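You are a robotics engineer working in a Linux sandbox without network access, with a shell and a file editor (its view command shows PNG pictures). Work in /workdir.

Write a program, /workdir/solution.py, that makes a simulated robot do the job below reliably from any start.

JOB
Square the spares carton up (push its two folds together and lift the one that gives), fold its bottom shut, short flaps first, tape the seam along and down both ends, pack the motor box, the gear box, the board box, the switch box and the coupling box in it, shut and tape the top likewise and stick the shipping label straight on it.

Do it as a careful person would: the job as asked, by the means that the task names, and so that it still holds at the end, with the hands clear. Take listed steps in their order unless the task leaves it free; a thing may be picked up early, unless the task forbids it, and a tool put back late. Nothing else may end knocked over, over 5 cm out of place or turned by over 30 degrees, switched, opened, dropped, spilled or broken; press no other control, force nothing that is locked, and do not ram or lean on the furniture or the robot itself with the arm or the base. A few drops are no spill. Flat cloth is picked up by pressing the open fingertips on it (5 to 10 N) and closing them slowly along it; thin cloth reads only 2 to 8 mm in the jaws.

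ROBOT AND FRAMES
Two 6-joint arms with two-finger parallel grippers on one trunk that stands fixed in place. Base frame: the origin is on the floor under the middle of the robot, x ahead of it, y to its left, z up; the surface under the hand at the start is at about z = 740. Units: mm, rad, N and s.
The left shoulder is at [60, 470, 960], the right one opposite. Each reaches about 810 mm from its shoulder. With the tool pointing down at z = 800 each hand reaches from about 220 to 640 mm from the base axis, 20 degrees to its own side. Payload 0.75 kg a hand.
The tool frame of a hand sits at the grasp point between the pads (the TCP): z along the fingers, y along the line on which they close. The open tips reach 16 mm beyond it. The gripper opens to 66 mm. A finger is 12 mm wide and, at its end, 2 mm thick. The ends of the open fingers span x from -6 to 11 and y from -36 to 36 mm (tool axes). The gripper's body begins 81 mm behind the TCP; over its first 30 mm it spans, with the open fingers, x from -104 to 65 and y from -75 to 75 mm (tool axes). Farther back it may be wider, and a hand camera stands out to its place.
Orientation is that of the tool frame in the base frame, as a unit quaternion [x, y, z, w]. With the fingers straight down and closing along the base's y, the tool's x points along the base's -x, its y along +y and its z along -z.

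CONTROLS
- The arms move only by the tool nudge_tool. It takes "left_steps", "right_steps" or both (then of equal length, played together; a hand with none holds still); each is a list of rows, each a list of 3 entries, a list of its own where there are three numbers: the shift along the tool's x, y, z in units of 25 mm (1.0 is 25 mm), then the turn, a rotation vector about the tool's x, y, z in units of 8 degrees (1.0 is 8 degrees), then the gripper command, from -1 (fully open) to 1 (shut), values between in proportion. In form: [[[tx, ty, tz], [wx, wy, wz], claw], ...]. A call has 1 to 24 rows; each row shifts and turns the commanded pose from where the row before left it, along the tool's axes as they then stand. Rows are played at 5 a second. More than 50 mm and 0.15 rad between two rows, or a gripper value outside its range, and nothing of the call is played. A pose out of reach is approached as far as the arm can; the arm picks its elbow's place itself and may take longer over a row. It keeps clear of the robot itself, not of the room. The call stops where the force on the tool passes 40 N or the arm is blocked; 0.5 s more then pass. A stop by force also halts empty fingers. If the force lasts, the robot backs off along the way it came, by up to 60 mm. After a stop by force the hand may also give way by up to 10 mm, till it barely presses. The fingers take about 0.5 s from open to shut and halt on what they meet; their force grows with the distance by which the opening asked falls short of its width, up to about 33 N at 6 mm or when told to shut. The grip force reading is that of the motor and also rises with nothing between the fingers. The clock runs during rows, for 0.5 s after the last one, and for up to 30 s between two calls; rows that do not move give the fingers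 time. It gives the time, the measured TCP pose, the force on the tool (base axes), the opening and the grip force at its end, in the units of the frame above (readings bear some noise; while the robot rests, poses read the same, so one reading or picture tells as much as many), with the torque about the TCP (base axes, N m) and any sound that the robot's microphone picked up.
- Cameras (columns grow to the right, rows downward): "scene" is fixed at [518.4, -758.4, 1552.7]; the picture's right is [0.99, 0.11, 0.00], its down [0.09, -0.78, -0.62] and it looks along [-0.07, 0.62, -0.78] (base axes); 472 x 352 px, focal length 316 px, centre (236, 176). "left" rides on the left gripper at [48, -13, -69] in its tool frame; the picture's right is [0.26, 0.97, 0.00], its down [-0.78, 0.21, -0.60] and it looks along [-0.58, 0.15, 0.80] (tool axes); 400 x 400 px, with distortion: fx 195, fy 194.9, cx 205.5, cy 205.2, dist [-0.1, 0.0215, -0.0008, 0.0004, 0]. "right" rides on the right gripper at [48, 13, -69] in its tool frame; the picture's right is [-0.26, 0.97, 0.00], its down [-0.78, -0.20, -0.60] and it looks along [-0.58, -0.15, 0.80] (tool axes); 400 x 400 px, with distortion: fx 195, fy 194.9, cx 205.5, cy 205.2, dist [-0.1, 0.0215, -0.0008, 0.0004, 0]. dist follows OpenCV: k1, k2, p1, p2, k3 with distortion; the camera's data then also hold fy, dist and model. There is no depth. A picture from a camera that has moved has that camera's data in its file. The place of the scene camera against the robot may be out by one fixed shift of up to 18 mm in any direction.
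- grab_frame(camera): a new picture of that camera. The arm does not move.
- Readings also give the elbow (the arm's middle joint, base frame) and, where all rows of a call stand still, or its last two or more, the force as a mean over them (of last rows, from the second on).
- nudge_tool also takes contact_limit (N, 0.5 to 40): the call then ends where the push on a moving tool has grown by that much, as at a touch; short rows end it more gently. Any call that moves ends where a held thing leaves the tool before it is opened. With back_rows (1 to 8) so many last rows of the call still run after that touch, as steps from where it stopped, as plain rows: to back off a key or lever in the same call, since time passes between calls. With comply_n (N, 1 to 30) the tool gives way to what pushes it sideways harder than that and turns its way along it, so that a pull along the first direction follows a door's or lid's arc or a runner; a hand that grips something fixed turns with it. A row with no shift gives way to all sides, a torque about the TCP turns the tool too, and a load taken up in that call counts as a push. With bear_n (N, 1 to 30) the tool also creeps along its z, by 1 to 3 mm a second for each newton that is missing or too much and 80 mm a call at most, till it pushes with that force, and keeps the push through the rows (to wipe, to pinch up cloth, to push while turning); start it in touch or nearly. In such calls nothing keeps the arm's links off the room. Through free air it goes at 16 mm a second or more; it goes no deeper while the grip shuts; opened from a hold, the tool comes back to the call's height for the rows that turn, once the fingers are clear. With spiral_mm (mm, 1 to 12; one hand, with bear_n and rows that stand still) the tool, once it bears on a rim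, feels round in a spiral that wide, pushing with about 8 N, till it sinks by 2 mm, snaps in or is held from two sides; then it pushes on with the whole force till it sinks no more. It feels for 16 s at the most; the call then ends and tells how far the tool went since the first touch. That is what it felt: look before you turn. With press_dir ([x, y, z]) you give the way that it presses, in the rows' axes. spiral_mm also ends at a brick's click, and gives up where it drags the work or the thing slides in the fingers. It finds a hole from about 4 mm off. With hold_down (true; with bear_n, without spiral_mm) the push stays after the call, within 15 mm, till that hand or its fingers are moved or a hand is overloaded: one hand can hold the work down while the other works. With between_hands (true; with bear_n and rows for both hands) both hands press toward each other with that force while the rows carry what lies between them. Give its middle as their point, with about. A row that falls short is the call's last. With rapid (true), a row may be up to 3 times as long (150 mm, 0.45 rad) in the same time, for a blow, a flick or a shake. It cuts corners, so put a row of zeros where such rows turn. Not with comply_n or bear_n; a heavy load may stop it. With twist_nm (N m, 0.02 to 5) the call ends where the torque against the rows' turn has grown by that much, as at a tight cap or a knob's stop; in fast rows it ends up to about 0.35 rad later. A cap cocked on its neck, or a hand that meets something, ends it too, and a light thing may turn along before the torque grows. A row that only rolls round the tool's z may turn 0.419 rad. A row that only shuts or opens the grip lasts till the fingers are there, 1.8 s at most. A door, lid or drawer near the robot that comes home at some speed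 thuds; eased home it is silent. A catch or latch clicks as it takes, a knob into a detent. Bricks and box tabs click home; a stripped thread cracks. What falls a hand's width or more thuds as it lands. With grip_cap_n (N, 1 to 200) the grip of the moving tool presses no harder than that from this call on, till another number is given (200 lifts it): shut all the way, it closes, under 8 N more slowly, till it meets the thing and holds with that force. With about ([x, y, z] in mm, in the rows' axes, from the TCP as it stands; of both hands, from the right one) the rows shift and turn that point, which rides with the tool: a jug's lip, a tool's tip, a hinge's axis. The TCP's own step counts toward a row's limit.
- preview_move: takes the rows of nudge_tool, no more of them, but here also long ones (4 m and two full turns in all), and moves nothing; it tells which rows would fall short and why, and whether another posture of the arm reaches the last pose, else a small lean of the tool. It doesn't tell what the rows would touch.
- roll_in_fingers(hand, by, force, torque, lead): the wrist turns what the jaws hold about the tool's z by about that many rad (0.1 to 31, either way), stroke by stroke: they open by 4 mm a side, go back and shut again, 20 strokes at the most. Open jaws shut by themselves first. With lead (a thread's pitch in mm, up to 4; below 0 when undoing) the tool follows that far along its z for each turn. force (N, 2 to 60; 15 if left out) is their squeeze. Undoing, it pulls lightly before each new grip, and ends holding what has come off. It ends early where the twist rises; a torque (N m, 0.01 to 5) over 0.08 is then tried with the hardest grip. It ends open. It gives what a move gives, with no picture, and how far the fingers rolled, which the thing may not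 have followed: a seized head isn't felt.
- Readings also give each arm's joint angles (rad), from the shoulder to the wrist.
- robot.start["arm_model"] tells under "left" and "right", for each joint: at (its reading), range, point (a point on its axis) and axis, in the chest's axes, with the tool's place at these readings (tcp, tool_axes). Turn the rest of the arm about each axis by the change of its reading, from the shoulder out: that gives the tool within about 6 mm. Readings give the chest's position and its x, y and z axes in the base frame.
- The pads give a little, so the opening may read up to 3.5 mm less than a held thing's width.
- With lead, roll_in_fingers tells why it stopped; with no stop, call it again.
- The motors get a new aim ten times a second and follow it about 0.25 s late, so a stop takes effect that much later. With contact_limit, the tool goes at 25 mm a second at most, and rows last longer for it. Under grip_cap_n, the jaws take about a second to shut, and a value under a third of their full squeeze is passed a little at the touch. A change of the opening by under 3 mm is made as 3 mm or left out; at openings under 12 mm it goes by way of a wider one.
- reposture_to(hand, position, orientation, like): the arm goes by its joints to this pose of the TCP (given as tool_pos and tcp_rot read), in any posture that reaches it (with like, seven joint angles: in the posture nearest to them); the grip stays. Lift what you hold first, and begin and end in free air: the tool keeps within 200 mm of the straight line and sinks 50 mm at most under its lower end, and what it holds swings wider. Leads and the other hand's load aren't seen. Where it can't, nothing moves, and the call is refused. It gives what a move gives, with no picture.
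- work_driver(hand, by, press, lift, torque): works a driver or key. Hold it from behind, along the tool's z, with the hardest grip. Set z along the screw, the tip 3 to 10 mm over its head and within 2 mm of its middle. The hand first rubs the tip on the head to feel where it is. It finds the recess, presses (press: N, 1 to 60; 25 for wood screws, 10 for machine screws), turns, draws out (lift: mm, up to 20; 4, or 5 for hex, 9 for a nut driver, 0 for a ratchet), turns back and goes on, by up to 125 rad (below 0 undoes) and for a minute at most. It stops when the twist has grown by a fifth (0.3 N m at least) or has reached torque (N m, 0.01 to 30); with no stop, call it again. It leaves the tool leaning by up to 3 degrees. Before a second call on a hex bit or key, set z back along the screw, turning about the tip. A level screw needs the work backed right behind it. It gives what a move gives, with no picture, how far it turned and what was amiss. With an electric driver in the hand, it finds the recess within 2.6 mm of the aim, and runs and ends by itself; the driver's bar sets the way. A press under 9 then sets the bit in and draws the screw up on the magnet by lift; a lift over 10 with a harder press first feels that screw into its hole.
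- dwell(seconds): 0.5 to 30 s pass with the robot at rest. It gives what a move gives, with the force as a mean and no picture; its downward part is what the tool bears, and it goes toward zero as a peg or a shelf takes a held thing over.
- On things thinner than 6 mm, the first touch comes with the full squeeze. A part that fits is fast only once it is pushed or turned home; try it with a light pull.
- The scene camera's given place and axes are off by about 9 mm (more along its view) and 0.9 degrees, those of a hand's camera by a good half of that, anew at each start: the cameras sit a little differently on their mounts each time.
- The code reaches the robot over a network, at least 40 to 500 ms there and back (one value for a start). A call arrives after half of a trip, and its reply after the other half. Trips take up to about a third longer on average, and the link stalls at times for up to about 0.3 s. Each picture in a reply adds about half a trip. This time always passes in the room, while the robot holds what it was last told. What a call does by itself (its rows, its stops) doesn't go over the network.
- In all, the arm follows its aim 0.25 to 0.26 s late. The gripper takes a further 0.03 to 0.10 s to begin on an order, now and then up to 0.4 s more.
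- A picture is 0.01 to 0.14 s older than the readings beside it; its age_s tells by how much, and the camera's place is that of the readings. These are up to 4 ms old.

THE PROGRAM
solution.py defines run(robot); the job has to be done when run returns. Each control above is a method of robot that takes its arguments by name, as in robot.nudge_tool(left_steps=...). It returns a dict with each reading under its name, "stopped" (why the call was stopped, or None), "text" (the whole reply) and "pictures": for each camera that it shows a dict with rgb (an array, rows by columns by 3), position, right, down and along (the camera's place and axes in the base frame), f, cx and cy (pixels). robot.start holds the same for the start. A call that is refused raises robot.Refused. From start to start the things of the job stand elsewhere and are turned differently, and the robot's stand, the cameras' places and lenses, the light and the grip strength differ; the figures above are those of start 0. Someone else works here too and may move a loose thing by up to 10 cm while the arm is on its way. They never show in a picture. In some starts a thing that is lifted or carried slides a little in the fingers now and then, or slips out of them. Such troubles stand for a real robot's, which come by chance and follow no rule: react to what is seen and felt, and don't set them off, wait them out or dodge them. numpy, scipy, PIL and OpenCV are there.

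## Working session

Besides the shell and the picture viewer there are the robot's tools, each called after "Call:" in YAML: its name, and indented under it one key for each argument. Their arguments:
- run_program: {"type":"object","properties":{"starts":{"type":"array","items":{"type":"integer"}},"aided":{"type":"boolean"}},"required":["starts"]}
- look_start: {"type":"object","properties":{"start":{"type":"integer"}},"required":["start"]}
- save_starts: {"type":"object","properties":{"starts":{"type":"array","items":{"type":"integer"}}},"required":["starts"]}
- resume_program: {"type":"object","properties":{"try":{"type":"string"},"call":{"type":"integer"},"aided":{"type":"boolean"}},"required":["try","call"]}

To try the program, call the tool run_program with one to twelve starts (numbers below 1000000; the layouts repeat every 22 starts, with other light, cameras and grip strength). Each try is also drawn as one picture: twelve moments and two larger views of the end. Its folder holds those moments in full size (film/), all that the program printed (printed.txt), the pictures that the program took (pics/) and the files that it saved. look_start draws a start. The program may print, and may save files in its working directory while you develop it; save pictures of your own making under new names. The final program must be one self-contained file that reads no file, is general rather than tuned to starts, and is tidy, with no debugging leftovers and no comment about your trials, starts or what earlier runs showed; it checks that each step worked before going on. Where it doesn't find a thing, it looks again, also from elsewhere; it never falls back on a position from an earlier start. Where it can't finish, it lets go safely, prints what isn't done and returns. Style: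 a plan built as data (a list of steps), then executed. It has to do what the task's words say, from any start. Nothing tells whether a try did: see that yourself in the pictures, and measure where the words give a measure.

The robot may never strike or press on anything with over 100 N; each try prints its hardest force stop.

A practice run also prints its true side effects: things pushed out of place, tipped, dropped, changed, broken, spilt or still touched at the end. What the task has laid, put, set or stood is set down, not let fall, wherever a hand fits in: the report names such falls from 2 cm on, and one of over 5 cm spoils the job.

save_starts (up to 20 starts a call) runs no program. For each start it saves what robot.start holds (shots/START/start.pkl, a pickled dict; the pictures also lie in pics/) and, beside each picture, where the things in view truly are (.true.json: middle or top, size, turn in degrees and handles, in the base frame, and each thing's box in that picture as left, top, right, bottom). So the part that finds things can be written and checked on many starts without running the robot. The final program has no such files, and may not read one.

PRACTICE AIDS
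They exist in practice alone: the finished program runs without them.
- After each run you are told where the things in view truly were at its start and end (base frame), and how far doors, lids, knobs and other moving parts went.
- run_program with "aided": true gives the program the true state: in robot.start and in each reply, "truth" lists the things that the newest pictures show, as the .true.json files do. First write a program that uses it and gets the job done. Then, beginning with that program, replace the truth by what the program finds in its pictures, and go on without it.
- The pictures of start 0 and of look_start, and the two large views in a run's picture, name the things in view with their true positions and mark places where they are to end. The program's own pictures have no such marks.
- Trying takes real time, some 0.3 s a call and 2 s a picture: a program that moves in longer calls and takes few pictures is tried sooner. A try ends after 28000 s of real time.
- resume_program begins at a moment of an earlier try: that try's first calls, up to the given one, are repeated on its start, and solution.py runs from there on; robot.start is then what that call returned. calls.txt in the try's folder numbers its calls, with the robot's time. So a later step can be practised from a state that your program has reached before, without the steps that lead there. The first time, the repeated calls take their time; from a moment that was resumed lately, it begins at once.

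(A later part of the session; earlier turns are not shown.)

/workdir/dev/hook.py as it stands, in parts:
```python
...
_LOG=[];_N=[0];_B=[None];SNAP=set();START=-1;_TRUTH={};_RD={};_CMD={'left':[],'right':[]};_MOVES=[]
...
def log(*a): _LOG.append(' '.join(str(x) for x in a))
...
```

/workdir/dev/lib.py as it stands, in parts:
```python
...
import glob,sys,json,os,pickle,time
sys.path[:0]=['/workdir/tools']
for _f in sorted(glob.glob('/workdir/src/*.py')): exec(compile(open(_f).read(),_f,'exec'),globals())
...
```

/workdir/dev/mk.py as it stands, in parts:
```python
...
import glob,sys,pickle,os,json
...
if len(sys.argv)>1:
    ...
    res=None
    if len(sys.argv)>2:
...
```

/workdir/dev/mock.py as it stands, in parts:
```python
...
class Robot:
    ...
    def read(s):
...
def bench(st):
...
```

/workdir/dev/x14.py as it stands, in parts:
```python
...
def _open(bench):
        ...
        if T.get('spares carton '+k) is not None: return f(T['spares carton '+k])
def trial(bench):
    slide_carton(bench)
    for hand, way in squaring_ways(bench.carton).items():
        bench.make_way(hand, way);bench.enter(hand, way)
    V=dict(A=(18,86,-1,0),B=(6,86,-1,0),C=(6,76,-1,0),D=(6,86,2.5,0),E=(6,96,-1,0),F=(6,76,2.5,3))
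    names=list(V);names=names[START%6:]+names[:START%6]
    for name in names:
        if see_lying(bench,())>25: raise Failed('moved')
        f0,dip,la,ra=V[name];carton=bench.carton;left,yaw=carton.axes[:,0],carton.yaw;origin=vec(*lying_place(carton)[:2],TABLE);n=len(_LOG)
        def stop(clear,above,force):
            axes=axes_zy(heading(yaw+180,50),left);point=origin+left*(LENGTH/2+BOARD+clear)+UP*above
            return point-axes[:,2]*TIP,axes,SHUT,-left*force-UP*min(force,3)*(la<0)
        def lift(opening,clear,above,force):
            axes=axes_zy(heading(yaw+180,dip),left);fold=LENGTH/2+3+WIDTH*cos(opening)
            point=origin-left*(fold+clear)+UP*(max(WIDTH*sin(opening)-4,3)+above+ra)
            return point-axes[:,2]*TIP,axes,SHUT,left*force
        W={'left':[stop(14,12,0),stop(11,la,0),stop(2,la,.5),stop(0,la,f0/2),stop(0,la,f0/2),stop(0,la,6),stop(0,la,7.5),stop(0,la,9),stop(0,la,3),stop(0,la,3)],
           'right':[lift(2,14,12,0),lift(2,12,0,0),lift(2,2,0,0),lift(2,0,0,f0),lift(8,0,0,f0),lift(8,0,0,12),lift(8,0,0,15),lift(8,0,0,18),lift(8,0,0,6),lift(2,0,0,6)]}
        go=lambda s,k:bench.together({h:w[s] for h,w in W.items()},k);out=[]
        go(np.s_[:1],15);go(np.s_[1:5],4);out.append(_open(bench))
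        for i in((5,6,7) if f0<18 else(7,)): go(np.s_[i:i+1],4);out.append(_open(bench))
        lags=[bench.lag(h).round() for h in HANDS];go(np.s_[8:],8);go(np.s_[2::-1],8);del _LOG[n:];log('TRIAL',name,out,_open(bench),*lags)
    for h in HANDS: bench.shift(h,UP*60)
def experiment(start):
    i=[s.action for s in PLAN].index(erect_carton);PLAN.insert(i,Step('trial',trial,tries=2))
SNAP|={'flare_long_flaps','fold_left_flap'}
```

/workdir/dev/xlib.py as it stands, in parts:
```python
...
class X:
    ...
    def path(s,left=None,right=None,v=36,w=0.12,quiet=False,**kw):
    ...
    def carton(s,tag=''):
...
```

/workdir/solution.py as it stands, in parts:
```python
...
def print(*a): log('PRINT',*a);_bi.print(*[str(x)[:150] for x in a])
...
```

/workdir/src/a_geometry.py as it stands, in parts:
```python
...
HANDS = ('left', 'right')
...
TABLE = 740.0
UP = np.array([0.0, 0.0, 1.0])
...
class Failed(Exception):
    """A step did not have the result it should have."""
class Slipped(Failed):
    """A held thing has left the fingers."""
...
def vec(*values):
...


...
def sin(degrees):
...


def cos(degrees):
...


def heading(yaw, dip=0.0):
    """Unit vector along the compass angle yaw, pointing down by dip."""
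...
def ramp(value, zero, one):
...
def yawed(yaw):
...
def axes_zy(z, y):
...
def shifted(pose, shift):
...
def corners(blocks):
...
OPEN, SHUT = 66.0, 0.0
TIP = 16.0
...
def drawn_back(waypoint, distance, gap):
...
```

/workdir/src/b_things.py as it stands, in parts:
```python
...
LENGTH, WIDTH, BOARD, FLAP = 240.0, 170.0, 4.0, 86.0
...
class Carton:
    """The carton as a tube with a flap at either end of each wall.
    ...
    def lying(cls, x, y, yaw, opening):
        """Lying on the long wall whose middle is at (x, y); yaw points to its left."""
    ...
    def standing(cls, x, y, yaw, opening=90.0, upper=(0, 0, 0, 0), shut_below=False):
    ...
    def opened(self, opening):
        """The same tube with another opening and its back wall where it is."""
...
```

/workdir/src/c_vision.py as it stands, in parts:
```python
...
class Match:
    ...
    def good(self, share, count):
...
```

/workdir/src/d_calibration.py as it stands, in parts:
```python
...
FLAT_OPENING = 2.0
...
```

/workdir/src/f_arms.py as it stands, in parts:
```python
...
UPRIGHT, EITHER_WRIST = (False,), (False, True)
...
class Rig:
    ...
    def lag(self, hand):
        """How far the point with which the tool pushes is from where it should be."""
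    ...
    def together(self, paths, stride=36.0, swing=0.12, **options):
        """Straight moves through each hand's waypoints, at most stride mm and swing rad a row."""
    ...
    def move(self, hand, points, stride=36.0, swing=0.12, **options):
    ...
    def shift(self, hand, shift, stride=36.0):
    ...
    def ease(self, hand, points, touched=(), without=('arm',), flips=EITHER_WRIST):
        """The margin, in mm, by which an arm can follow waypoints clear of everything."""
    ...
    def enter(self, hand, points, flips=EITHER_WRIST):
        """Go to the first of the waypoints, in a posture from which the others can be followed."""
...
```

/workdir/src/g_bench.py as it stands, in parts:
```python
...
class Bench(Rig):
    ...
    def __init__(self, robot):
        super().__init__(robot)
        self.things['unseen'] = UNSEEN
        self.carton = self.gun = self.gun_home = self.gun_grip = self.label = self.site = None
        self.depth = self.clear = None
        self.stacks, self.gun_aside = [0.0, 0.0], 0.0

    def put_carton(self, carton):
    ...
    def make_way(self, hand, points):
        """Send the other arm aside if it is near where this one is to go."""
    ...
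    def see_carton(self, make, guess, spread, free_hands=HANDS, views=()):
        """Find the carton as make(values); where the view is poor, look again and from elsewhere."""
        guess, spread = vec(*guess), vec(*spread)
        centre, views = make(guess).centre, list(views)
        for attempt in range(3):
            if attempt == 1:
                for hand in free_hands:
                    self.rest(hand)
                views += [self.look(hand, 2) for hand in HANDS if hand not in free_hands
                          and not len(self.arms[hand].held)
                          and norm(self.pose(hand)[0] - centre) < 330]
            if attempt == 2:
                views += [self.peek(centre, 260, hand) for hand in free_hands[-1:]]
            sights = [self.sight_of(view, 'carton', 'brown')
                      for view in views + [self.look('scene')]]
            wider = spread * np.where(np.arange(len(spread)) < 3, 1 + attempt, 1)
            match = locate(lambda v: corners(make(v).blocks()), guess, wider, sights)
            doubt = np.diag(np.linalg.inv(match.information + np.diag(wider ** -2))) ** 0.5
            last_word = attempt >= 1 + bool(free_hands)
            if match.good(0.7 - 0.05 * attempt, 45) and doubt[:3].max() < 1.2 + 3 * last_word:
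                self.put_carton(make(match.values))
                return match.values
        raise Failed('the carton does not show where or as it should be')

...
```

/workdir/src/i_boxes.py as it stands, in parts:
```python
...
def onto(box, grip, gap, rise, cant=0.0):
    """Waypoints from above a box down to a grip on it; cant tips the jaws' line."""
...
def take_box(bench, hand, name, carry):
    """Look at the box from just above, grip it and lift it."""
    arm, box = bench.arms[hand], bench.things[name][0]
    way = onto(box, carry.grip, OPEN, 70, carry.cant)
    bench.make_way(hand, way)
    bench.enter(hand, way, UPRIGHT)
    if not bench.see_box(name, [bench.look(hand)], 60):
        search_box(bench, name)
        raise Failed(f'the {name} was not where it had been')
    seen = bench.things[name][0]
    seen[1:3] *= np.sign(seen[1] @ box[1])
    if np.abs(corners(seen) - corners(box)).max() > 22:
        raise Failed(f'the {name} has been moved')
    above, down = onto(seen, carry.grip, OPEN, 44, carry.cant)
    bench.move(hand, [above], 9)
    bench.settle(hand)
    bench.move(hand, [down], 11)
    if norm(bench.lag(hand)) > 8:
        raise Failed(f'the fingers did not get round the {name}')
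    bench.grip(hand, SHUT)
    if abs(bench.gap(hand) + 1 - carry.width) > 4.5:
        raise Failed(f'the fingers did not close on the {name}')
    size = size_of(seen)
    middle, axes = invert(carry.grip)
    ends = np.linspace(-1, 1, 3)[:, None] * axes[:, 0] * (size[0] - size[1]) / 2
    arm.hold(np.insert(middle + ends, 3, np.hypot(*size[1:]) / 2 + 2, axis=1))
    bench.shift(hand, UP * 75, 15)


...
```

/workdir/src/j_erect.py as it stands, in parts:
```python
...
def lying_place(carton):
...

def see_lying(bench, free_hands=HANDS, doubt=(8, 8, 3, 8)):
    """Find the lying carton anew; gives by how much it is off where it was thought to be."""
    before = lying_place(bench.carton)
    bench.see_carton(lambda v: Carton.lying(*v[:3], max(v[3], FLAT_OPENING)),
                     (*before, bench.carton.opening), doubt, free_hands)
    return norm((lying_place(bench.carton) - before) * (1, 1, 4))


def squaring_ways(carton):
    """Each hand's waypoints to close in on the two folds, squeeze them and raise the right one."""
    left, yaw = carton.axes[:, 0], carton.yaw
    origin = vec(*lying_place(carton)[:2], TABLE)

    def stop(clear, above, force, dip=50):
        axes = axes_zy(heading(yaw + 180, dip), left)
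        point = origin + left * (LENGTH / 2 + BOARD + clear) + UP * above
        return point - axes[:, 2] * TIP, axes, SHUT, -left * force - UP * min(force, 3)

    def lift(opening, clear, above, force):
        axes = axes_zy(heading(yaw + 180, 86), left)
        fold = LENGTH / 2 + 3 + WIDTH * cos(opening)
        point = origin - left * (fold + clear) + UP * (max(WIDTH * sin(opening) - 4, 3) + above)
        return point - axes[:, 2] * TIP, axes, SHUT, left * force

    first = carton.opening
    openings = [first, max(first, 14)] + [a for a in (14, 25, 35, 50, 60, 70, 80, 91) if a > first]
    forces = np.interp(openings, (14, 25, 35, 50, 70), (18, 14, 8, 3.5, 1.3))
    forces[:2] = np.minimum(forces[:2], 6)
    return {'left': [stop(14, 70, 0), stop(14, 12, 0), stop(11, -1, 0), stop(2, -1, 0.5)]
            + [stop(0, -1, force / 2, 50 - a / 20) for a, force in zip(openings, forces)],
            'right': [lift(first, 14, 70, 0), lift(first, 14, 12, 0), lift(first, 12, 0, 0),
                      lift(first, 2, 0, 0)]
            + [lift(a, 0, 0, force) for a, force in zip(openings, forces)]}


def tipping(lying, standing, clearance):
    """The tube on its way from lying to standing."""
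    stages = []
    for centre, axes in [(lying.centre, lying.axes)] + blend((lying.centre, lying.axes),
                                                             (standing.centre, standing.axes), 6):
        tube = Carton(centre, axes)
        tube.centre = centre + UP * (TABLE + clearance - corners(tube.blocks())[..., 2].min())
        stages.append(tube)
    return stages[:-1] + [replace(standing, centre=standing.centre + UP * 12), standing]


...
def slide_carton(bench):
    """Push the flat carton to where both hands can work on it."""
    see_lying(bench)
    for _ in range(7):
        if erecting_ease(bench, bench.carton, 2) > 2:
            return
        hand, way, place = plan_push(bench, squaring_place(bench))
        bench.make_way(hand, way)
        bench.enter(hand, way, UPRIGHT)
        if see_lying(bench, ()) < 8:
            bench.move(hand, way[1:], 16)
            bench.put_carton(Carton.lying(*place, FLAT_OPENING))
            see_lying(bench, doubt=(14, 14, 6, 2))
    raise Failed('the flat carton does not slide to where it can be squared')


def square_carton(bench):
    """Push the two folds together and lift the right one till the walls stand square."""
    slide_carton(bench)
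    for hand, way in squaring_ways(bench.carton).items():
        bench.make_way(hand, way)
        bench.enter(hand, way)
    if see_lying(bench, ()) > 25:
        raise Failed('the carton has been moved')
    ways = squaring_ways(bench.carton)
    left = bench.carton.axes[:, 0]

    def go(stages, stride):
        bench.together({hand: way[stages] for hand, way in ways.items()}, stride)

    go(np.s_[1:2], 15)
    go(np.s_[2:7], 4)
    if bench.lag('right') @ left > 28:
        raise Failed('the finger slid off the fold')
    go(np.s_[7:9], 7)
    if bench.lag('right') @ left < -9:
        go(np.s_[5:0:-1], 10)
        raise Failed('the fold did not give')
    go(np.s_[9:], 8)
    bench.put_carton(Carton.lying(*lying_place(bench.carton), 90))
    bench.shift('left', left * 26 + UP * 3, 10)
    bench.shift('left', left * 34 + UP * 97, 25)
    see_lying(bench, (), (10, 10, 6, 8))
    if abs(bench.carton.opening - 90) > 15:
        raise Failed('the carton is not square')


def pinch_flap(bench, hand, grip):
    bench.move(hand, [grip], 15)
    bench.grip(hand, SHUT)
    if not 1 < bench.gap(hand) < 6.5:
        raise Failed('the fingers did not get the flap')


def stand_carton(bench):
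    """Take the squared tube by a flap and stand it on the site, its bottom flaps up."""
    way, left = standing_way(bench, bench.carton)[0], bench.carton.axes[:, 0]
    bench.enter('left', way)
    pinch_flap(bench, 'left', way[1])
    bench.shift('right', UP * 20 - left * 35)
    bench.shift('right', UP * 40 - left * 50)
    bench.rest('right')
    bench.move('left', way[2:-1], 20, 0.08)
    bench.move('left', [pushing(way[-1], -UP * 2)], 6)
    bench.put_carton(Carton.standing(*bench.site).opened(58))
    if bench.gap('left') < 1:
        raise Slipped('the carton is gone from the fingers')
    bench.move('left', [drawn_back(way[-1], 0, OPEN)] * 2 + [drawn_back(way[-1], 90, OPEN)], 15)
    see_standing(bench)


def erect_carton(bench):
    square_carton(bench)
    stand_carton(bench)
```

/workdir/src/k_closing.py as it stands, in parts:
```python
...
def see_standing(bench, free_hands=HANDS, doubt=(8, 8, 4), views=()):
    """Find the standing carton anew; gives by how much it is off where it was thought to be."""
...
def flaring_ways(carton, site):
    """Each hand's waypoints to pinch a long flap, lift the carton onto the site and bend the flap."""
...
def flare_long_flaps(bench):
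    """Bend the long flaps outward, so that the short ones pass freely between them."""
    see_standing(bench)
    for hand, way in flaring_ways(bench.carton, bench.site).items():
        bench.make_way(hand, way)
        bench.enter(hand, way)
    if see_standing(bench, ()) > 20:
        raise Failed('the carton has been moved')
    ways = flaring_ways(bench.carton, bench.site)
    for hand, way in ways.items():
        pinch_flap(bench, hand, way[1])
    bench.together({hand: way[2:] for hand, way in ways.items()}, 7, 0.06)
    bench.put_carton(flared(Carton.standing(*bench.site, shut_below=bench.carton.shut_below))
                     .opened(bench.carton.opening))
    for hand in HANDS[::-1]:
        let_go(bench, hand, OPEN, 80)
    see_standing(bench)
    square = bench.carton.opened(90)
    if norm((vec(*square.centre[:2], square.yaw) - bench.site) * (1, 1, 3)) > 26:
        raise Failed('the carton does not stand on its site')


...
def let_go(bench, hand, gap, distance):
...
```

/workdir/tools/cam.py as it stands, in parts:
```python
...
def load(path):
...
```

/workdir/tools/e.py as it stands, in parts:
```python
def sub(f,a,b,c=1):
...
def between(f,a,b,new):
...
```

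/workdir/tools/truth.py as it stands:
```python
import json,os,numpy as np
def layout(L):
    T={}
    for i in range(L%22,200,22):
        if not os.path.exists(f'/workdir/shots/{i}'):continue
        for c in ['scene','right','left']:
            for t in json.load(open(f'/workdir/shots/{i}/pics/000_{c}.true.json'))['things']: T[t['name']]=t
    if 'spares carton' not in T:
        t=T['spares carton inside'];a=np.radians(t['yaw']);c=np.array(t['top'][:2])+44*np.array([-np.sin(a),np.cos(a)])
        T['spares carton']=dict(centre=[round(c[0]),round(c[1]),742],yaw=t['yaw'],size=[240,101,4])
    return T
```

```bash
cd /workdir; cat src/y_site.py; sed -n '/^def find_carton/,/^def /p' src/e_survey.py src/d_calibration.py; cat dev/mock.py | head -70
```

```text
# ------------------------------------------------ steps: choosing the site

def site_jobs(bench, carton):
    """The work at a site, the likeliest to fail first: hand, waypoints and what they may touch."""
    site = (*carton.centre[:2], carton.yaw)
    yield 'right', gun_way(carton, GUN_CARRIED, TAPING), ('table', 'gun')
    yield 'left', left_closing_way(carton), ('table',)
    yield 'right', right_closing_way(carton.opened(90 if carton.shut_below else 54)), ('table',)
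    yield 'right', front_flap_way(carton), ('table',)
    for hand, way in flaring_ways(carton.opened(90 if carton.shut_below else 52), site).items():
        yield hand, way, ()
    if not carton.shut_below:
        yield 'right', bracing_way(carton), ()
        yield 'right', [drawn_back(front_flap_grip(carton), 60, OPEN), front_flap_grip(carton)], ()
    for hand, way in turning_ways(bench.carton if carton.shut_below else carton, site).items():
        yield hand, way if carton.shut_below else way[:4], ('table',)


def site_ease(bench, carton, floor):
    """The margin by which the carton can be worked on where it stands; floor cuts it short."""
    obstacles, skewed = bench.loose(['carton']) + [PLATFORM], 90 if carton.shut_below else 52
    ease = min(cell_value(bench.depth, corners(carton.blocks()[:4]).reshape(-1, 3)).min() + 38,
               room_between(carton.blocks(), obstacles) - 15,
               room_between(carton.opened(skewed).blocks(), obstacles))
    for hand, way, ignored in site_jobs(bench, carton):
        if ease <= floor:
            break
        if 'gun' in ignored:
            hold_gun(bench.arms[hand], GUN_CARRIED)
        ease = min(ease, bench.ease(hand, way, (), ('arm', 'carton', *ignored),
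                                    UPRIGHT if 'gun' in ignored else EITHER_WRIST))
        bench.arms[hand].hold(NOTHING)
    return ease


def label_ease(bench, carton, pinches, ease, floor):
    """What is left of a site's margin when the label has to be put on there too."""
    trial = copy.copy(bench)
    trial.things = dict(bench.things)
    trial.put_carton(replace(carton, upper=(90,) * 4))
    for margin, worth in ((15, np.inf), (9, 14), (4, 8)):
        if min(ease, worth) > floor and plan_label(trial, pinches, margin):
            return min(ease, worth)
    return ease - 40


def choose_site(bench, shut_below):
    """Find the place for the standing carton with the most room and reach for all the work."""
    best, site, pinches = -150.0, vec(450, -190, 120), label_pinches(bench)
    for scale in np.linspace(1, 0.1, 400):
        other = site + bench.random.normal(size=3) * scale * (40, 40, 10)
        carton = flared(Carton.standing(*other, shut_below=shut_below))
        ease = site_ease(bench, carton, best)
        if shut_below and ease > max(best, 0):
            ease = max(label_ease(bench, carton, pinches, ease, best), ease / 100)
        if ease > best:
            best, site = ease, other
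    if best < -5:
        raise Failed('no room to stand the carton')
    bench.site = site
"kinematic dry run: the robot goes where it is told, vision returns the guess"
import sys;sys.path.insert(0,'/workdir/dev')
import lib
from lib import *
from truth import layout
ALL=pickle.load(open('/tmp/all.pkl','rb'))
class Refused(Exception): pass
class Robot:
    Refused=Refused
    def __init__(s,st): s.start=pickle.load(open(f'/workdir/shots/{st}/start.pkl','rb'));s.t=0;s.n=0;s.rep=0
    def read(s):
        r=dict(s.start,time=s.t,stopped=None,text='',heard='rip rip');s.n+=1
        for h,a in s.b.arms.items():
            r[f'{h}_joint angles']=np.insert(a.aim*MIRROR[h],2,0).tolist();r[f'{h}_finger_gap']=max(a.gap,s.width.get(h,3))
        return r
    width={}
    def nudge_tool(s,**k):
        n=max(len(v) for kk,v in k.items() if kk.endswith('steps'));s.t+=n*.2+.8
        for h,a in s.b.arms.items():
            if f'{h}_steps' in k:
                assert 1<=len(k[f'{h}_steps'])<=24
                d=norm(a.command[0]-a.pose[0])
                if d>55: print('   command',round(d),'off',h)
        return s.read()
    def reposture_to(s,**k): s.t+=2.2;s.rep+=1;return s.read()
    def grab_frame(s,**k): s.t+=.3;return s.read()
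def see(s,make,guess,spread,*a,**k): s.put_carton(make(vec(*guess)));s.robot.t+=.5;return vec(*guess)
Bench.see_carton=see
Bench.see_box=lambda s,*a:True
Rig.look=lambda s,*c:None
_take=take_box
def take_box(b,h,n,c): b.robot.width={h:c.width-1};_take(b,h,n,c)
lib.take_box=take_box
_carry=carry_box
def carry_box(b,*a): _carry(b,*a);b.robot.width={}
lib.carry_box=carry_box
def _lg(b): b.robot.width={'right':21};return 0
lib.see_lying_gun=_lg;lib.see_held_gun=lambda b:hold_gun(b.arms['right'],b.gun_grip)
_ret=return_gun
def return_gun(b): _ret(b);b.robot.width={}
for _s in PLAN:
    if _s.action is _ret: _s.action=return_gun
lib.see_fed_label=lib.see_laid_label=lambda b:None
def bench(st):
    r=Robot(st);b=r.b=Bench(r);b.__dict__.update(copy.deepcopy(ALL[st]));b.things.pop('unseen',None)
    c=layout(st)['spares carton'];b.put_carton(Carton.lying(*c['centre'][:2],c['yaw']+180,2));b.gun_home=b.gun
    for h in HANDS: b.rest(h)
    return b
if os.path.exists('/workdir/dev/mock2.py'): exec(open('/workdir/dev/mock2.py').read())
if __name__=='__main__':
  for st in map(int,sys.argv[1:]) if sys.argv[1:] else ALL:
    b=bench(st);out=[]
    for step in PLAN[2:]:
        t,c=b.robot.t,time.time()
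        try: step.action(b,*step.arguments)
        except Failed as e:
            import traceback;out.append(f'FAILED {step.purpose}: {e} '+' '.join(f'{f.name}:{f.lineno}' for f in traceback.extract_tb(e.__traceback__)[1:]));break
        out.append('%s %.0f/%.0f'%(step.action.__name__[:5],b.robot.t-t,time.time()-c))
    print(st,*out,'| total %.0f calls %d rep %d'%(b.robot.t,b.robot.n,b.robot.rep))
```

```bash
cd /workdir; cat > /tmp/ed.py <<'EOF'
import sys;sys.path.insert(0,'/workdir/tools')
from e import *
between('j_',"def squaring_ways(carton):","def tipping(",'''def squaring_ways(carton, gauge=26.0, roll=20.0):
    """Each hand's waypoints to close in on the two folds, squeeze them and raise the right one.

    A flat carton gives only if it is pushed right at its creases. The fingertips meet them by
    sliding on the table: the left hand is rolled onto a corner of its tip, and the right one
    stands on its rear finger, so that the opening gauge sets the height of the front one.
    """
    left, yaw, first = carton.axes[:, 0], carton.yaw, carton.opening
    origin = vec(*lying_place(carton)[:2], TABLE)
    lean, gap, below = (20, gauge, 0) if first < 9 else (-4, SHUT, 8)

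    def stop(clear, above, force, dip=50):
        axes = axes_zy(heading(yaw + 180, dip), left) @ yawed(roll)
        point = origin + left * (LENGTH / 2 + BOARD + clear) + UP * above
        return point - axes @ vec(3, 0, TIP), axes, SHUT, -left * force - UP * min(force, 3)

    def lift(opening, clear, above, force):
        axes = axes_zy(heading(yaw, 90 - lean * (1 - opening / 200)), left)
        radius = WIDTH - 5 * ramp(opening, 14, 35) * (not below)
        point = origin - left * (LENGTH / 2 + radius * cos(opening) + clear)
        point = point + UP * (BOARD + radius * sin(opening) - below + above)
        return point - axes @ vec(0, gap / 2 + 2, TIP), axes, gap, left * force

    openings = [first, max(first, 8)] + [max(first, a) for a in (12, 25, 35, 50, 60, 70, 80, 91)]
    forces = np.interp(openings, (14, 25, 35, 50, 70), (18, 14, 8, 3.5, 1.3))
    forces[:2] = np.minimum(forces[:2], 6)
    sunk = -3 * (not below)
    return {'left': [stop(14, 70, 0), stop(14, 12, 0), stop(11, -1, 0), stop(2, -1, 0.5)]
            + [stop(0, -1, force / 2, 50 - a / 20) for a, force in zip(openings, forces)]
            + [stop(26, 2, 0, 45), stop(60, 100, 0, 45)],
            'right': [lift(first, 14, 70, 0), lift(first, 14, 12, 0), lift(first, 12, sunk, 0),
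                      lift(first, 2, sunk, 0)]
            + [lift(a, 0, sunk * (a == first), force) for a, force in zip(openings, forces)]}


''')
sub('j_','''def see_lying(bench, free_hands=HANDS, doubt=(8, 8, 3, 8)):
    """Find the lying carton anew; gives by how much it is off where it was thought to be."""
    before = lying_place(bench.carton)
    bench.see_carton(lambda v: Carton.lying(*v[:3], max(v[3], FLAT_OPENING)),
                     (*before, bench.carton.opening), doubt, free_hands)
''','''def see_lying(bench, free_hands=HANDS, doubt=(8, 8, 3, 8), opening=None):
    """Find the lying carton anew; gives by how much it is off where it was thought to be."""
    before = lying_place(bench.carton)
    bench.see_carton(lambda v: Carton.lying(*v[:3], max(v[3], FLAT_OPENING)),
                     (*before, opening or bench.carton.opening), doubt, free_hands)
''')
sub('j_','''    """Push the flat carton to where both hands can work on it."""
    see_lying(bench)
''','''    """Push the flat carton to where both hands can work on it."""
''')
between('j_',"def square_carton(bench):","def pinch_flap(",'''def square_carton(bench):
    """Push the two folds together and lift the right one till the walls stand square."""
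    slide_carton(bench)
    gauge, bench.gauges = bench.gauges[0], np.roll(bench.gauges, -1)
    for hand, way in squaring_ways(bench.carton, gauge).items():
        bench.make_way(hand, way)
        bench.enter(hand, way)
    if see_lying(bench, ()) > 25:
        raise Failed('the carton has been moved')
    ways = squaring_ways(bench.carton, gauge)
    left = bench.carton.axes[:, 0]

    def go(stages, stride):
        bench.together({hand: way[stages] for hand, way in ways.items()}, stride)

    go(np.s_[1:2], 15)
    go(np.s_[2:7], 4)
    if bench.lag('right') @ left > 28:
        raise Failed('the finger slid off the fold')
    go(np.s_[7:9], 7)
    if bench.lag('right') @ left < -9:
        go(np.s_[5:0:-1], 10)
        raise Failed('the fold did not give')
    go(np.s_[9:14], 8)
    bench.put_carton(Carton.lying(*lying_place(bench.carton), 90))
    bench.move('left', ways['left'][14:15], 10)
    bench.move('left', ways['left'][15:], 25)
    see_lying(bench, (), (10, 10, 6, 8))
    if abs(bench.carton.opening - 90) > 15:
        raise Failed('the carton is not square')


''')
between('j_',"    bench.put_carton(Carton.standing(*bench.site).opened(58))",None,'') if False else None
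sub('j_','''    bench.put_carton(Carton.standing(*bench.site).opened(58))
    if bench.gap('left') < 1:
        raise Slipped('the carton is gone from the fingers')
    bench.move('left', [drawn_back(way[-1], 0, OPEN)] * 2 + [drawn_back(way[-1], 90, OPEN)], 15)
    see_standing(bench)


def erect_carton(bench):
    square_carton(bench)
''','''    if bench.gap('left') < 1:
        raise Slipped('the carton is gone from the fingers')
    bench.put_carton(Carton.standing(*bench.site).opened(58))
    let_go(bench, 'left', OPEN, 90)


def erect_carton(bench):
    """A tube that an earlier try has let go has sagged again, or has landed on its end."""
    before = bench.carton
    try:
        if before.axes[2, 2] < 0.5:
            see_lying(bench, doubt=(8, 8, 3, 14), opening=min(before.opening, 30))
    except Failed:
        bench.put_carton(Carton.standing(*bench.site).opened(50))
        try:
            see_standing(bench, doubt=(25, 25, 10))
        except Failed:
            bench.put_carton(before)
            raise
    if bench.carton.axes[2, 2] > 0.5:
        return
    square_carton(bench)
''')
sub('g_',"        self.stacks, self.gun_aside = [0.0, 0.0], 0.0\n","        self.stacks, self.gun_aside, self.gauges = [0.0, 0.0], 0.0, vec(26, 30, 22)\n")
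sub('g_','''        for attempt in range(3):
            if attempt == 1:''','''        for attempt, widening in enumerate((1, 2, 3, 6)):
            if attempt == 1:''')
sub('g_',"np.where(np.arange(len(spread)) < 3, 1 + attempt, 1)","np.where(np.arange(len(spread)) < 3, widening, 1)")
sub('g_',"match.good(0.7 - 0.05 * attempt, 45) and","match.good(0.7 - 0.05 * min(attempt, 2), 45) and")
sub('k_','''    for hand, way in flaring_ways(bench.carton, bench.site).items():
        bench.make_way(hand, way)
        bench.enter(hand, way)
''','''    ways = flaring_ways(bench.carton, bench.site)
    bench.make_way('left', ways['left'])
    for hand, way in ways.items():
        bench.enter(hand, way)
''')
sub('i_','''    if np.abs(corners(seen) - corners(box)).max() > 22:
        raise Failed(f'the {name} has been moved')
    above, down = onto(seen, carry.grip, OPEN, 44, carry.cant)
''','''    above, down = onto(seen, carry.grip, OPEN, 44, carry.cant)
    if (np.abs(corners(seen) - corners(box)).max() > 22
            or bench.ease(hand, [above, down], ['table'], ('arm', name), UPRIGHT) < 2):
        raise Failed(f'the {name} has been moved')
''')
EOF
python /tmp/ed.py; cat tools/e.py; cat src/l_taping.py
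```

```text
def sub(f,a,b,c=1):
    f=f if '/' in f else [x for x in __import__('glob').glob('/workdir/src/*.py') if x.split('/')[-1].startswith(f)][0]
    s=open(f).read();assert a in s,(f,a);open(f,'w').write(s.replace(a,b) if c==0 else s.replace(a,b,c))
def between(f,a,b,new):
    f=f if '/' in f else [x for x in __import__('glob').glob('/workdir/src/*.py') if x.split('/')[-1].startswith(f)][0]
    s=open(f).read();i=s.index(a);j=s.index(b,i) if b else len(s);open(f,'w').write(s[:i]+new+s[j:])


# ------------------------------------------------------------ steps: taping

GUN_MASS, GUN_HANDLE_WIDTH = 0.33, 22.0
GUN_TAKEN, GUN_CARRIED = vec(-48, 0, -3, 35, 0), vec(-51, 0, -3.5, 51.5, 0)
HOVER = 14.0


@dataclass
class Stretch:
    """A part of the tape's way: the stations in the air before it, and those on the card.

    A station is the roller's middle along the seam and above it, and the gun's slope.
    The roller may be off the card's plane by leeway; the tape is heard to rip as it sticks.
    """
    approach: list
    stations: list
    normal: tuple = (0, 0, 1)
    force: float = 6.0
    leeway: float = 4.0
    rips: int = 2


FAR_END = Stretch([(-170, 62, 70), (-160, -10, 84)], [(-136, -46, 86), (-136, -4, 86)],
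                  (-1, 0, 0), 6.0, 14)
SEAM = [Stretch([(-150, 30, 80)], [(-112, 12, 76), (-50, 12, 76)]),
        Stretch([], [(-56, 12, 76), (10, 12, 74)]),
        Stretch([], [(4, 12, 74), (70, 12, 72)]),
        Stretch([], [(64, 12, 72), (116, 12, 70)])]
NEAR_END = Stretch([(150, 22, 44)], [(136, -2, 20), (136, -42, 20)], (1, 0, 0), 4.5, 10)
CUT = [(152, 10, 36), (110, 70, 52), (50, 80, 58)]
TAPING = [station for part in (FAR_END, *SEAM, NEAR_END)
          for station in part.approach + part.stations] + CUT


def tool_on_gun(grip):
    """The tool's pose in the gun's frame; grip is its place on the handle, its lean and its skew."""
    lean, skew = grip[3:]
    axes = yawed(skew) @ axes_zy(vec(sin(lean), 0, -cos(lean)), vec(0, -1, 0))
    return grip[:3] + vec(0, HANDLE[0, 1], 0), axes


def gun_way(carton, grip, stations, shift=(0, 0, 0)):
    """Waypoints that lead the gun's roller through the stations, shifted along the carton's axes."""
    (left, front, _), way = carton.axes.T, []
    for along, above, slope in stations:
        axes = np.column_stack([-left * cos(slope) - UP * sin(slope),
                                UP * cos(slope) - left * sin(slope), front])
        pose = carton.at(*vec(along, 0, above) + shift) - axes @ ROLLER, axes
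        way.append(compose(pose, tool_on_gun(grip)) + (SHUT,))
    return way


def hold_gun(arm, grip):
    origin, axes = invert(tool_on_gun(grip))
    balls = np.column_stack([origin + GUN_BALLS[:, :3] @ axes.T, GUN_BALLS[:, 3]])
    arm.hold(balls, GUN_MASS, origin + axes @ ROLL, origin + axes @ ROLLER)


def edge_hold(carton):
    """The left hand's waypoints to hold the carton down beside the gun's way."""
    toward = heading(carton.yaw + 150, 32)
    axes = axes_zx(toward, cross(toward, UP))
    point = touching(carton.at(84, -68, 0), UP, axes, SHUT)
    return [shifted(point, UP * 35), pushing(point, -UP * 7)]


def on_lying_gun(place, grip, gap, rise):
    """Waypoints from above the lying gun down to a grip on it."""
    point = compose(gun_lying(*place), tool_on_gun(grip)) + (gap,)
    return [shifted(point, UP * rise), point]


def see_lying_gun(bench):
    """Find the gun anew with the right hand's camera; gives by how much it is off."""
    before = bench.gun
    views = [bench.look('right')]
    match = locate(lambda v: gun_red_parts(gun_lying(*v)), before, (6, 6, 3),
                   [Sight.of(views[0], 'red')])
    place = match.values if match.good(0.6, 40) else None
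    for height in (260, 380):
        if place is None:
            views += [bench.peek(vec(*before[:2], TABLE), height, 'right'), bench.look('scene')]
            place = find_gun(views, cells_near(bench.things['gun'], 200))
    if place is None:
        raise Failed('the tape gun is not to be seen')
    place[2] = before[2] + (place[2] - before[2] + 180) % 360 - 180
    bench.put_gun(place)
    return norm((place - before) * (1, 1, 2)) + 100 * (len(views) > 1)


def see_held_gun(bench):
    """Find how the gun sits in the fingers."""
    if abs(bench.gap('right') + 1 - GUN_HANDLE_WIDTH) > 5:
        raise Slipped('the tape gun is gone from the fingers')
    view, tool = bench.look('right'), bench.pose('right')
    view.hidden = view.border
    for spread in vec(4, 2, 3, 4, 2), vec(15, 3, 6, 10, 3):
        match = locate(lambda grip: gun_red_parts(compose(tool, invert(tool_on_gun(grip)))),
                       bench.gun_grip, spread, [Sight.of(view, 'red')])
        if match.good(0.45, 90):
            bench.gun_grip = match.values
            break
    hold_gun(bench.arms['right'], bench.gun_grip)


def take_gun(bench):
    """Grip the handle from the side; the gun then droops till its handle rests against the hand."""
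    for _ in range(3):
        bench.enter('right', on_lying_gun(bench.gun, GUN_TAKEN, OPEN, 90), UPRIGHT)
        if see_lying_gun(bench) < 25:
            break
    if norm((bench.gun - bench.gun_home) * (1, 1, 2)) > 30:
        bench.gun_home = bench.gun
    bench.move('right', on_lying_gun(bench.gun, GUN_TAKEN, OPEN, 40), 10)
    bench.settle('right')
    bench.grip('right', SHUT)
    if abs(bench.gap('right') + 1 - GUN_HANDLE_WIDTH) > 4.5:
        raise Failed('the fingers did not close on the gun\'s handle')
    bench.gun_grip, bench.gun_aside, bench.things['gun'] = GUN_CARRIED, 0.0, []
    bench.move('right', [pushing(on_lying_gun(bench.gun, GUN_TAKEN, SHUT, 40)[0], UP * 3)], 5)
    hold_gun(bench.arms['right'], GUN_CARRIED)
    bench.move('right', on_lying_gun(bench.gun, GUN_CARRIED, SHUT, 110)[:1], 10, 0.06)
    see_held_gun(bench)


def roll_tape(bench, stretch):
    """Press the roller on and roll it along; where no tape is heard, try beside that line."""
    carton, normal, before = bench.carton, vec(*stretch.normal), bench.heard.count('rip')

    def lead(stations, aside, height, stride, force=0.0):
        shift = vec(0, bench.gun_aside + aside, 0) + normal * height
        bench.move('right', [pushing(point, carton.axes @ normal * -force) for point
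                             in gun_way(carton, bench.gun_grip, stations, shift)], stride, 0.06)

    height, first, last = 0.0, stretch.stations[:1], stretch.stations[-1:]
    lead(stretch.approach, 0, 0, 14)
    for aside in (0, 9, -9, 18, -18):
        see_held_gun(bench)
        lead(first, aside, height + HOVER, 14)
        bench.settle('right')
        for _ in range(4):
            lead(first, aside, height, 4, stretch.force)
            error = bench.lag('right') @ carton.axes @ normal
            if abs(error) < stretch.leeway:
                break
            height += error
            if abs(height) > 28:
                raise Failed('the roller does not meet the carton where it should')
        lead(stretch.stations[1:], aside, height, 4, stretch.force)
        lead(last, aside, height + HOVER, 6)
        if bench.heard.count('rip') - before >= stretch.rips:
            bench.gun_aside += aside
            return
    raise Failed('the tape does not stick')


def tape_far_end(bench):
    bench.enter('right', gun_way(bench.carton, bench.gun_grip, TAPING), UPRIGHT)
    roll_tape(bench, FAR_END)


def tape_seam(bench):
    """Once the tape holds the flaps, the left hand moves out of the gun's way."""
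    roll_tape(bench, SEAM[0])
    bench.shift('left', UP * 25, 8)
    way = edge_hold(bench.carton)
    bench.move('left', way[:1], 20, 0.1)
    bench.move('left', way[1:], 8)
    for stretch in SEAM[1:]:
        roll_tape(bench, stretch)


def tape_near_end(bench):
    roll_tape(bench, NEAR_END)
    bench.move('right', gun_way(bench.carton, bench.gun_grip, CUT), 12, 0.06)
    bench.shift('left', UP * 40, 10)


def return_gun(bench):
    """The gun lands on its nose and settles flat as the hand comes down."""
    arm = bench.arms['right']
    bench.rest('left')
    see_held_gun(bench)
    landing = vec(*bench.gun_grip[:3], GUN_TAKEN[3], bench.gun_grip[4])
    above, down = on_lying_gun(bench.gun_home, landing, SHUT, 70)
    bench.enter('right', on_lying_gun(bench.gun_home, bench.gun_grip, SHUT, 100)[:1] + [above, down],
                UPRIGHT)
    bench.move('right', [above], 10, 0.06)
    bench.settle('right')
    bench.move('right', [pushing(down, -UP * 4)], 5)
    arm.hold(NOTHING)
    bench.move('right', [down], 4)
    bench.grip('right', 50)
    bench.put_gun(bench.gun_home)
    bench.move('right', on_lying_gun(bench.gun, GUN_TAKEN, OPEN, 90)[:1], 15)
    see_lying_gun(bench)
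```

```bash
cd /workdir; python - <<'EOF'
import sys;sys.path.insert(0,'/workdir/tools')
from e import *
sub('j_',"sunk = -3 * (not below)","sunk = -4 * (not below)")
s=open('dev/x14.py').read()
i=s.index('def trial(bench):');j=s.index('def experiment(start):')
new='''def trial(bench):
    see_lying(bench);slide_carton(bench)
    for hand, way in squaring_ways(bench.carton).items():
        bench.make_way(hand, way);bench.enter(hand, way)
    V=dict(A=(0,0),B=(20,0),C=(0,26),D=(20,26),E=(35,26),F=(-20,26),G=(20,21),H=(20,31))
    names=list(V);names=names[START%8:]+names[:START%8]
    for name in names:
        if see_lying(bench,())>25: raise Failed('moved')
        roll,g=V[name];carton=bench.carton;left,yaw=carton.axes[:,0],carton.yaw;origin=vec(*lying_place(carton)[:2],TABLE);n=len(_LOG)
        lean,gap,below,sunk=(20,g,0,-4) if g else (-4,SHUT,7,0)
        def stop(clear,above,force):
            axes=axes_zy(heading(yaw+180,50),left)@yawed(roll);point=origin+left*(LENGTH/2+BOARD+clear)+UP*above
            return point-axes@vec(3,0,TIP),axes,SHUT,-left*force-UP*min(force,3)
        def lift(opening,clear,above,force):
            axes=axes_zy(heading(yaw,90-lean),left)
            point=origin-left*(LENGTH/2+WIDTH*cos(opening)+clear)+UP*(BOARD+WIDTH*sin(opening)-below+above)
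            return point-axes@vec(0,gap/2+2,TIP),axes,gap,left*force
        W={'left':[stop(14,12,0),stop(11,-1,0),stop(2,-1,.5),stop(0,-1,3),stop(0,-1,3),stop(0,-1,4.5),stop(0,-1,6),stop(0,-1,7.5),stop(0,-1,9),stop(0,-1,3),stop(0,-1,3)],
           'right':[lift(2,14,12,0),lift(2,12,sunk,0),lift(2,2,sunk,0),lift(2,0,sunk,6),lift(8,0,0,6),lift(8,0,0,9),lift(8,0,0,12),lift(8,0,0,15),lift(8,0,0,18),lift(8,0,0,6),lift(2,0,0,6)]}
        go=lambda s,k:bench.together({h:w[s] for h,w in W.items()},k);out=[]
        try:
            go(np.s_[:1],15);go(np.s_[1:5],4);out.append(round(_open(bench),1))
            for i in(5,6,7,8):
                if out[-1]>5 or bench.lag('right')@left>20: break
                go(np.s_[i:i+1],4);out.append(round(_open(bench),1))
            lags=[bench.lag(h).round() for h in HANDS];gp=bench.gap('right')
            if bench.lag('right')@left>20:
                bench.together({h:[shifted(W[h][4][:3],UP*25),shifted(W[h][0],UP*25)] for h in HANDS},10)
            else: go(np.s_[9:],8);go(np.s_[2::-1],8)
            del _LOG[n:];log('TRIAL',name,START,out,*lags,gp)
        except Failed as e: log('TRIAL',name,START,'failed',e)
    for h in HANDS: bench.shift(h,UP*60)
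'''
s=s[:i]+new+s[j:]
s=s.replace("SNAP|={'flare_long_flaps','fold_left_flap'}","SNAP|={'flare_long_flaps','fold_left_flap','go'}")
s=s.replace("        go=lambda s,k:bench.together({h:w[s] for h,w in W.items()},k);out=[]","        go=lambda s,k:bench.together({h:w[s] for h,w in W.items()},k);out=[]")
open('dev/x15.py','w').write(s)
EOF
(timeout 500 python dev/mock.py 0 5 12 16 > /tmp/m1.txt 2>&1 &  timeout 500 python dev/mock.py 2 10 15 21 > /tmp/m2.txt 2>&1; wait); cut -c1-400 /tmp/m1.txt /tmp/m2.txt
```

```text
0 park_ 23/0 park_ 28/0 park_ 51/0 park_ 51/0 park_ 29/0 choos 0/6 erect 66/2 flare 21/0 fold_ 45/0 fold_ 10/0 fold_ 23/0 fold_ 15/0 take_ 13/0 tape_ 18/0 tape_ 42/0 tape_ 19/0 retur 23/0 choos 0/6 turn_ 55/0 flare 23/0 pack_ 31/0 pack_ 31/0 pack_ 28/0 pack_ 30/0 pack_ 27/0 fold_ 31/0 fold_ 10/0 fold_ 17/0 fold_ 16/0 take_ 13/0 tape_ 18/0 tape_ 42/0 tape_ 19/0 retur 23/0 lay_l 56/0 press 49/0 | to
5 park_ 22/0 park_ 29/0 park_ 29/0 park_ 52/0 park_ 52/0 choos 0/8 erect 64/1 flare 21/0 fold_ 44/0 fold_ 10/0 fold_ 23/0 fold_ 15/0 take_ 13/0 tape_ 18/0 tape_ 42/0 tape_ 19/0 retur 23/0 choos 0/6 turn_ 58/0 flare 23/0 pack_ 31/0 pack_ 30/0 pack_ 29/0 pack_ 30/0 pack_ 28/0 fold_ 32/0 fold_ 10/0 fold_ 17/0 fold_ 16/0 take_ 13/0 tape_ 18/0 tape_ 42/0 tape_ 19/0 retur 23/0 lay_l 53/0 press 49/0 | to
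12 park_ 21/0 park_ 24/0 park_ 33/0 park_ 52/1 park_ 27/1 choos 0/6 erect 73/15 flare 21/0 fold_ 44/0 fold_ 10/0 fold_ 23/0 fold_ 15/0 take_ 13/0 tape_ 18/0 tape_ 42/0 tape_ 19/0 retur 23/0 choos 0/5 turn_ 58/0 flare 23/0 pack_ 33/0 pack_ 31/0 pack_ 32/0 pack_ 31/0 pack_ 29/0 fold_ 32/0 fold_ 10/0 fold_ 17/0 fold_ 16/0 take_ 12/0 tape_ 17/0 tape_ 42/0 tape_ 19/0 retur 23/0 lay_l 58/0 press 50/0 | 
16 park_ 25/0 park_ 57/0 park_ 49/0 park_ 48/0 FAILED clear the boxes off the work place: out of reach: switch box park_box:202 | total 190 calls 90 rep 2
2 park_ 22/0 park_ 31/0 park_ 34/0 park_ 52/0 park_ 48/0 choos 0/7 erect 51/0 flare 21/0 fold_ 47/0 fold_ 10/0 fold_ 23/0 fold_ 15/0 take_ 13/0 tape_ 18/0 tape_ 42/0 tape_ 19/0 retur 23/0 choos 0/6 turn_ 56/0 flare 23/0 pack_ 31/0 pack_ 27/0 pack_ 29/0 pack_ 27/0 pack_ 28/0 fold_ 32/0 fold_ 10/0 fold_ 17/0 fold_ 16/0 take_ 13/0 tape_ 18/0 tape_ 42/0 tape_ 19/0 retur 23/0 lay_l 54/0 press 53/0 | to
   command 61 off right
10 park_ 23/0 park_ 30/0 park_ 30/0 park_ 65/0 park_ 55/0 choos 0/7 erect 67/1 flare 21/0 fold_ 44/0 fold_ 10/0 fold_ 23/0 fold_ 15/0 take_ 13/0 tape_ 18/0 tape_ 42/0 tape_ 19/0 retur 23/0 choos 0/23 turn_ 60/0 flare 23/0 pack_ 32/0 pack_ 29/0 pack_ 31/0 pack_ 31/0 pack_ 29/0 fold_ 31/0 fold_ 10/0 fold_ 17/0 fold_ 16/0 take_ 13/0 tape_ 17/0 tape_ 42/0 tape_ 19/0 retur 23/0 lay_l 56/1 press 50/0 | 
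15 park_ 24/0 park_ 38/0 park_ 54/0 park_ 51/0 park_ 52/0 choos 0/8 erect 76/5 flare 21/0 fold_ 45/0 fold_ 10/0 fold_ 23/0 fold_ 15/0 take_ 13/0 tape_ 18/0 tape_ 42/0 tape_ 19/0 retur 23/0 choos 0/5 turn_ 58/0 flare 23/0 pack_ 31/0 pack_ 28/0 pack_ 29/0 pack_ 27/0 pack_ 31/0 fold_ 32/0 fold_ 10/0 fold_ 17/0 fold_ 16/0 take_ 13/0 tape_ 18/0 tape_ 42/0 tape_ 19/0 retur 23/0 lay_l 58/0 press 49/0 | t
   command 64 off right
21 park_ 22/0 park_ 27/0 park_ 28/0 park_ 30/0 park_ 53/0 choos 0/7 erect 98/3 flare 22/0 fold_ 47/0 fold_ 10/0 fold_ 23/0 fold_ 15/0 take_ 13/0 tape_ 17/0 tape_ 42/0 tape_ 19/0 retur 23/0 choos 0/24 turn_ 57/0 flare 24/0 pack_ 32/0 pack_ 30/0 pack_ 32/0 pack_ 29/0 pack_ 28/0 fold_ 34/0 fold_ 10/0 fold_ 17/0 fold_ 16/0 take_ 13/0 tape_ 18/0 tape_ 42/0 tape_ 19/0 retur 23/0 lay_l 57/0 press 53/0 | 
```

```bash
cd /workdir; python dev/mk.py dev/x15.py; python -c "
import json;print(len(json.load(open('dev/starts.json'))))"; python -m py_compile solution.py
```

```text
2904 lines
80
```

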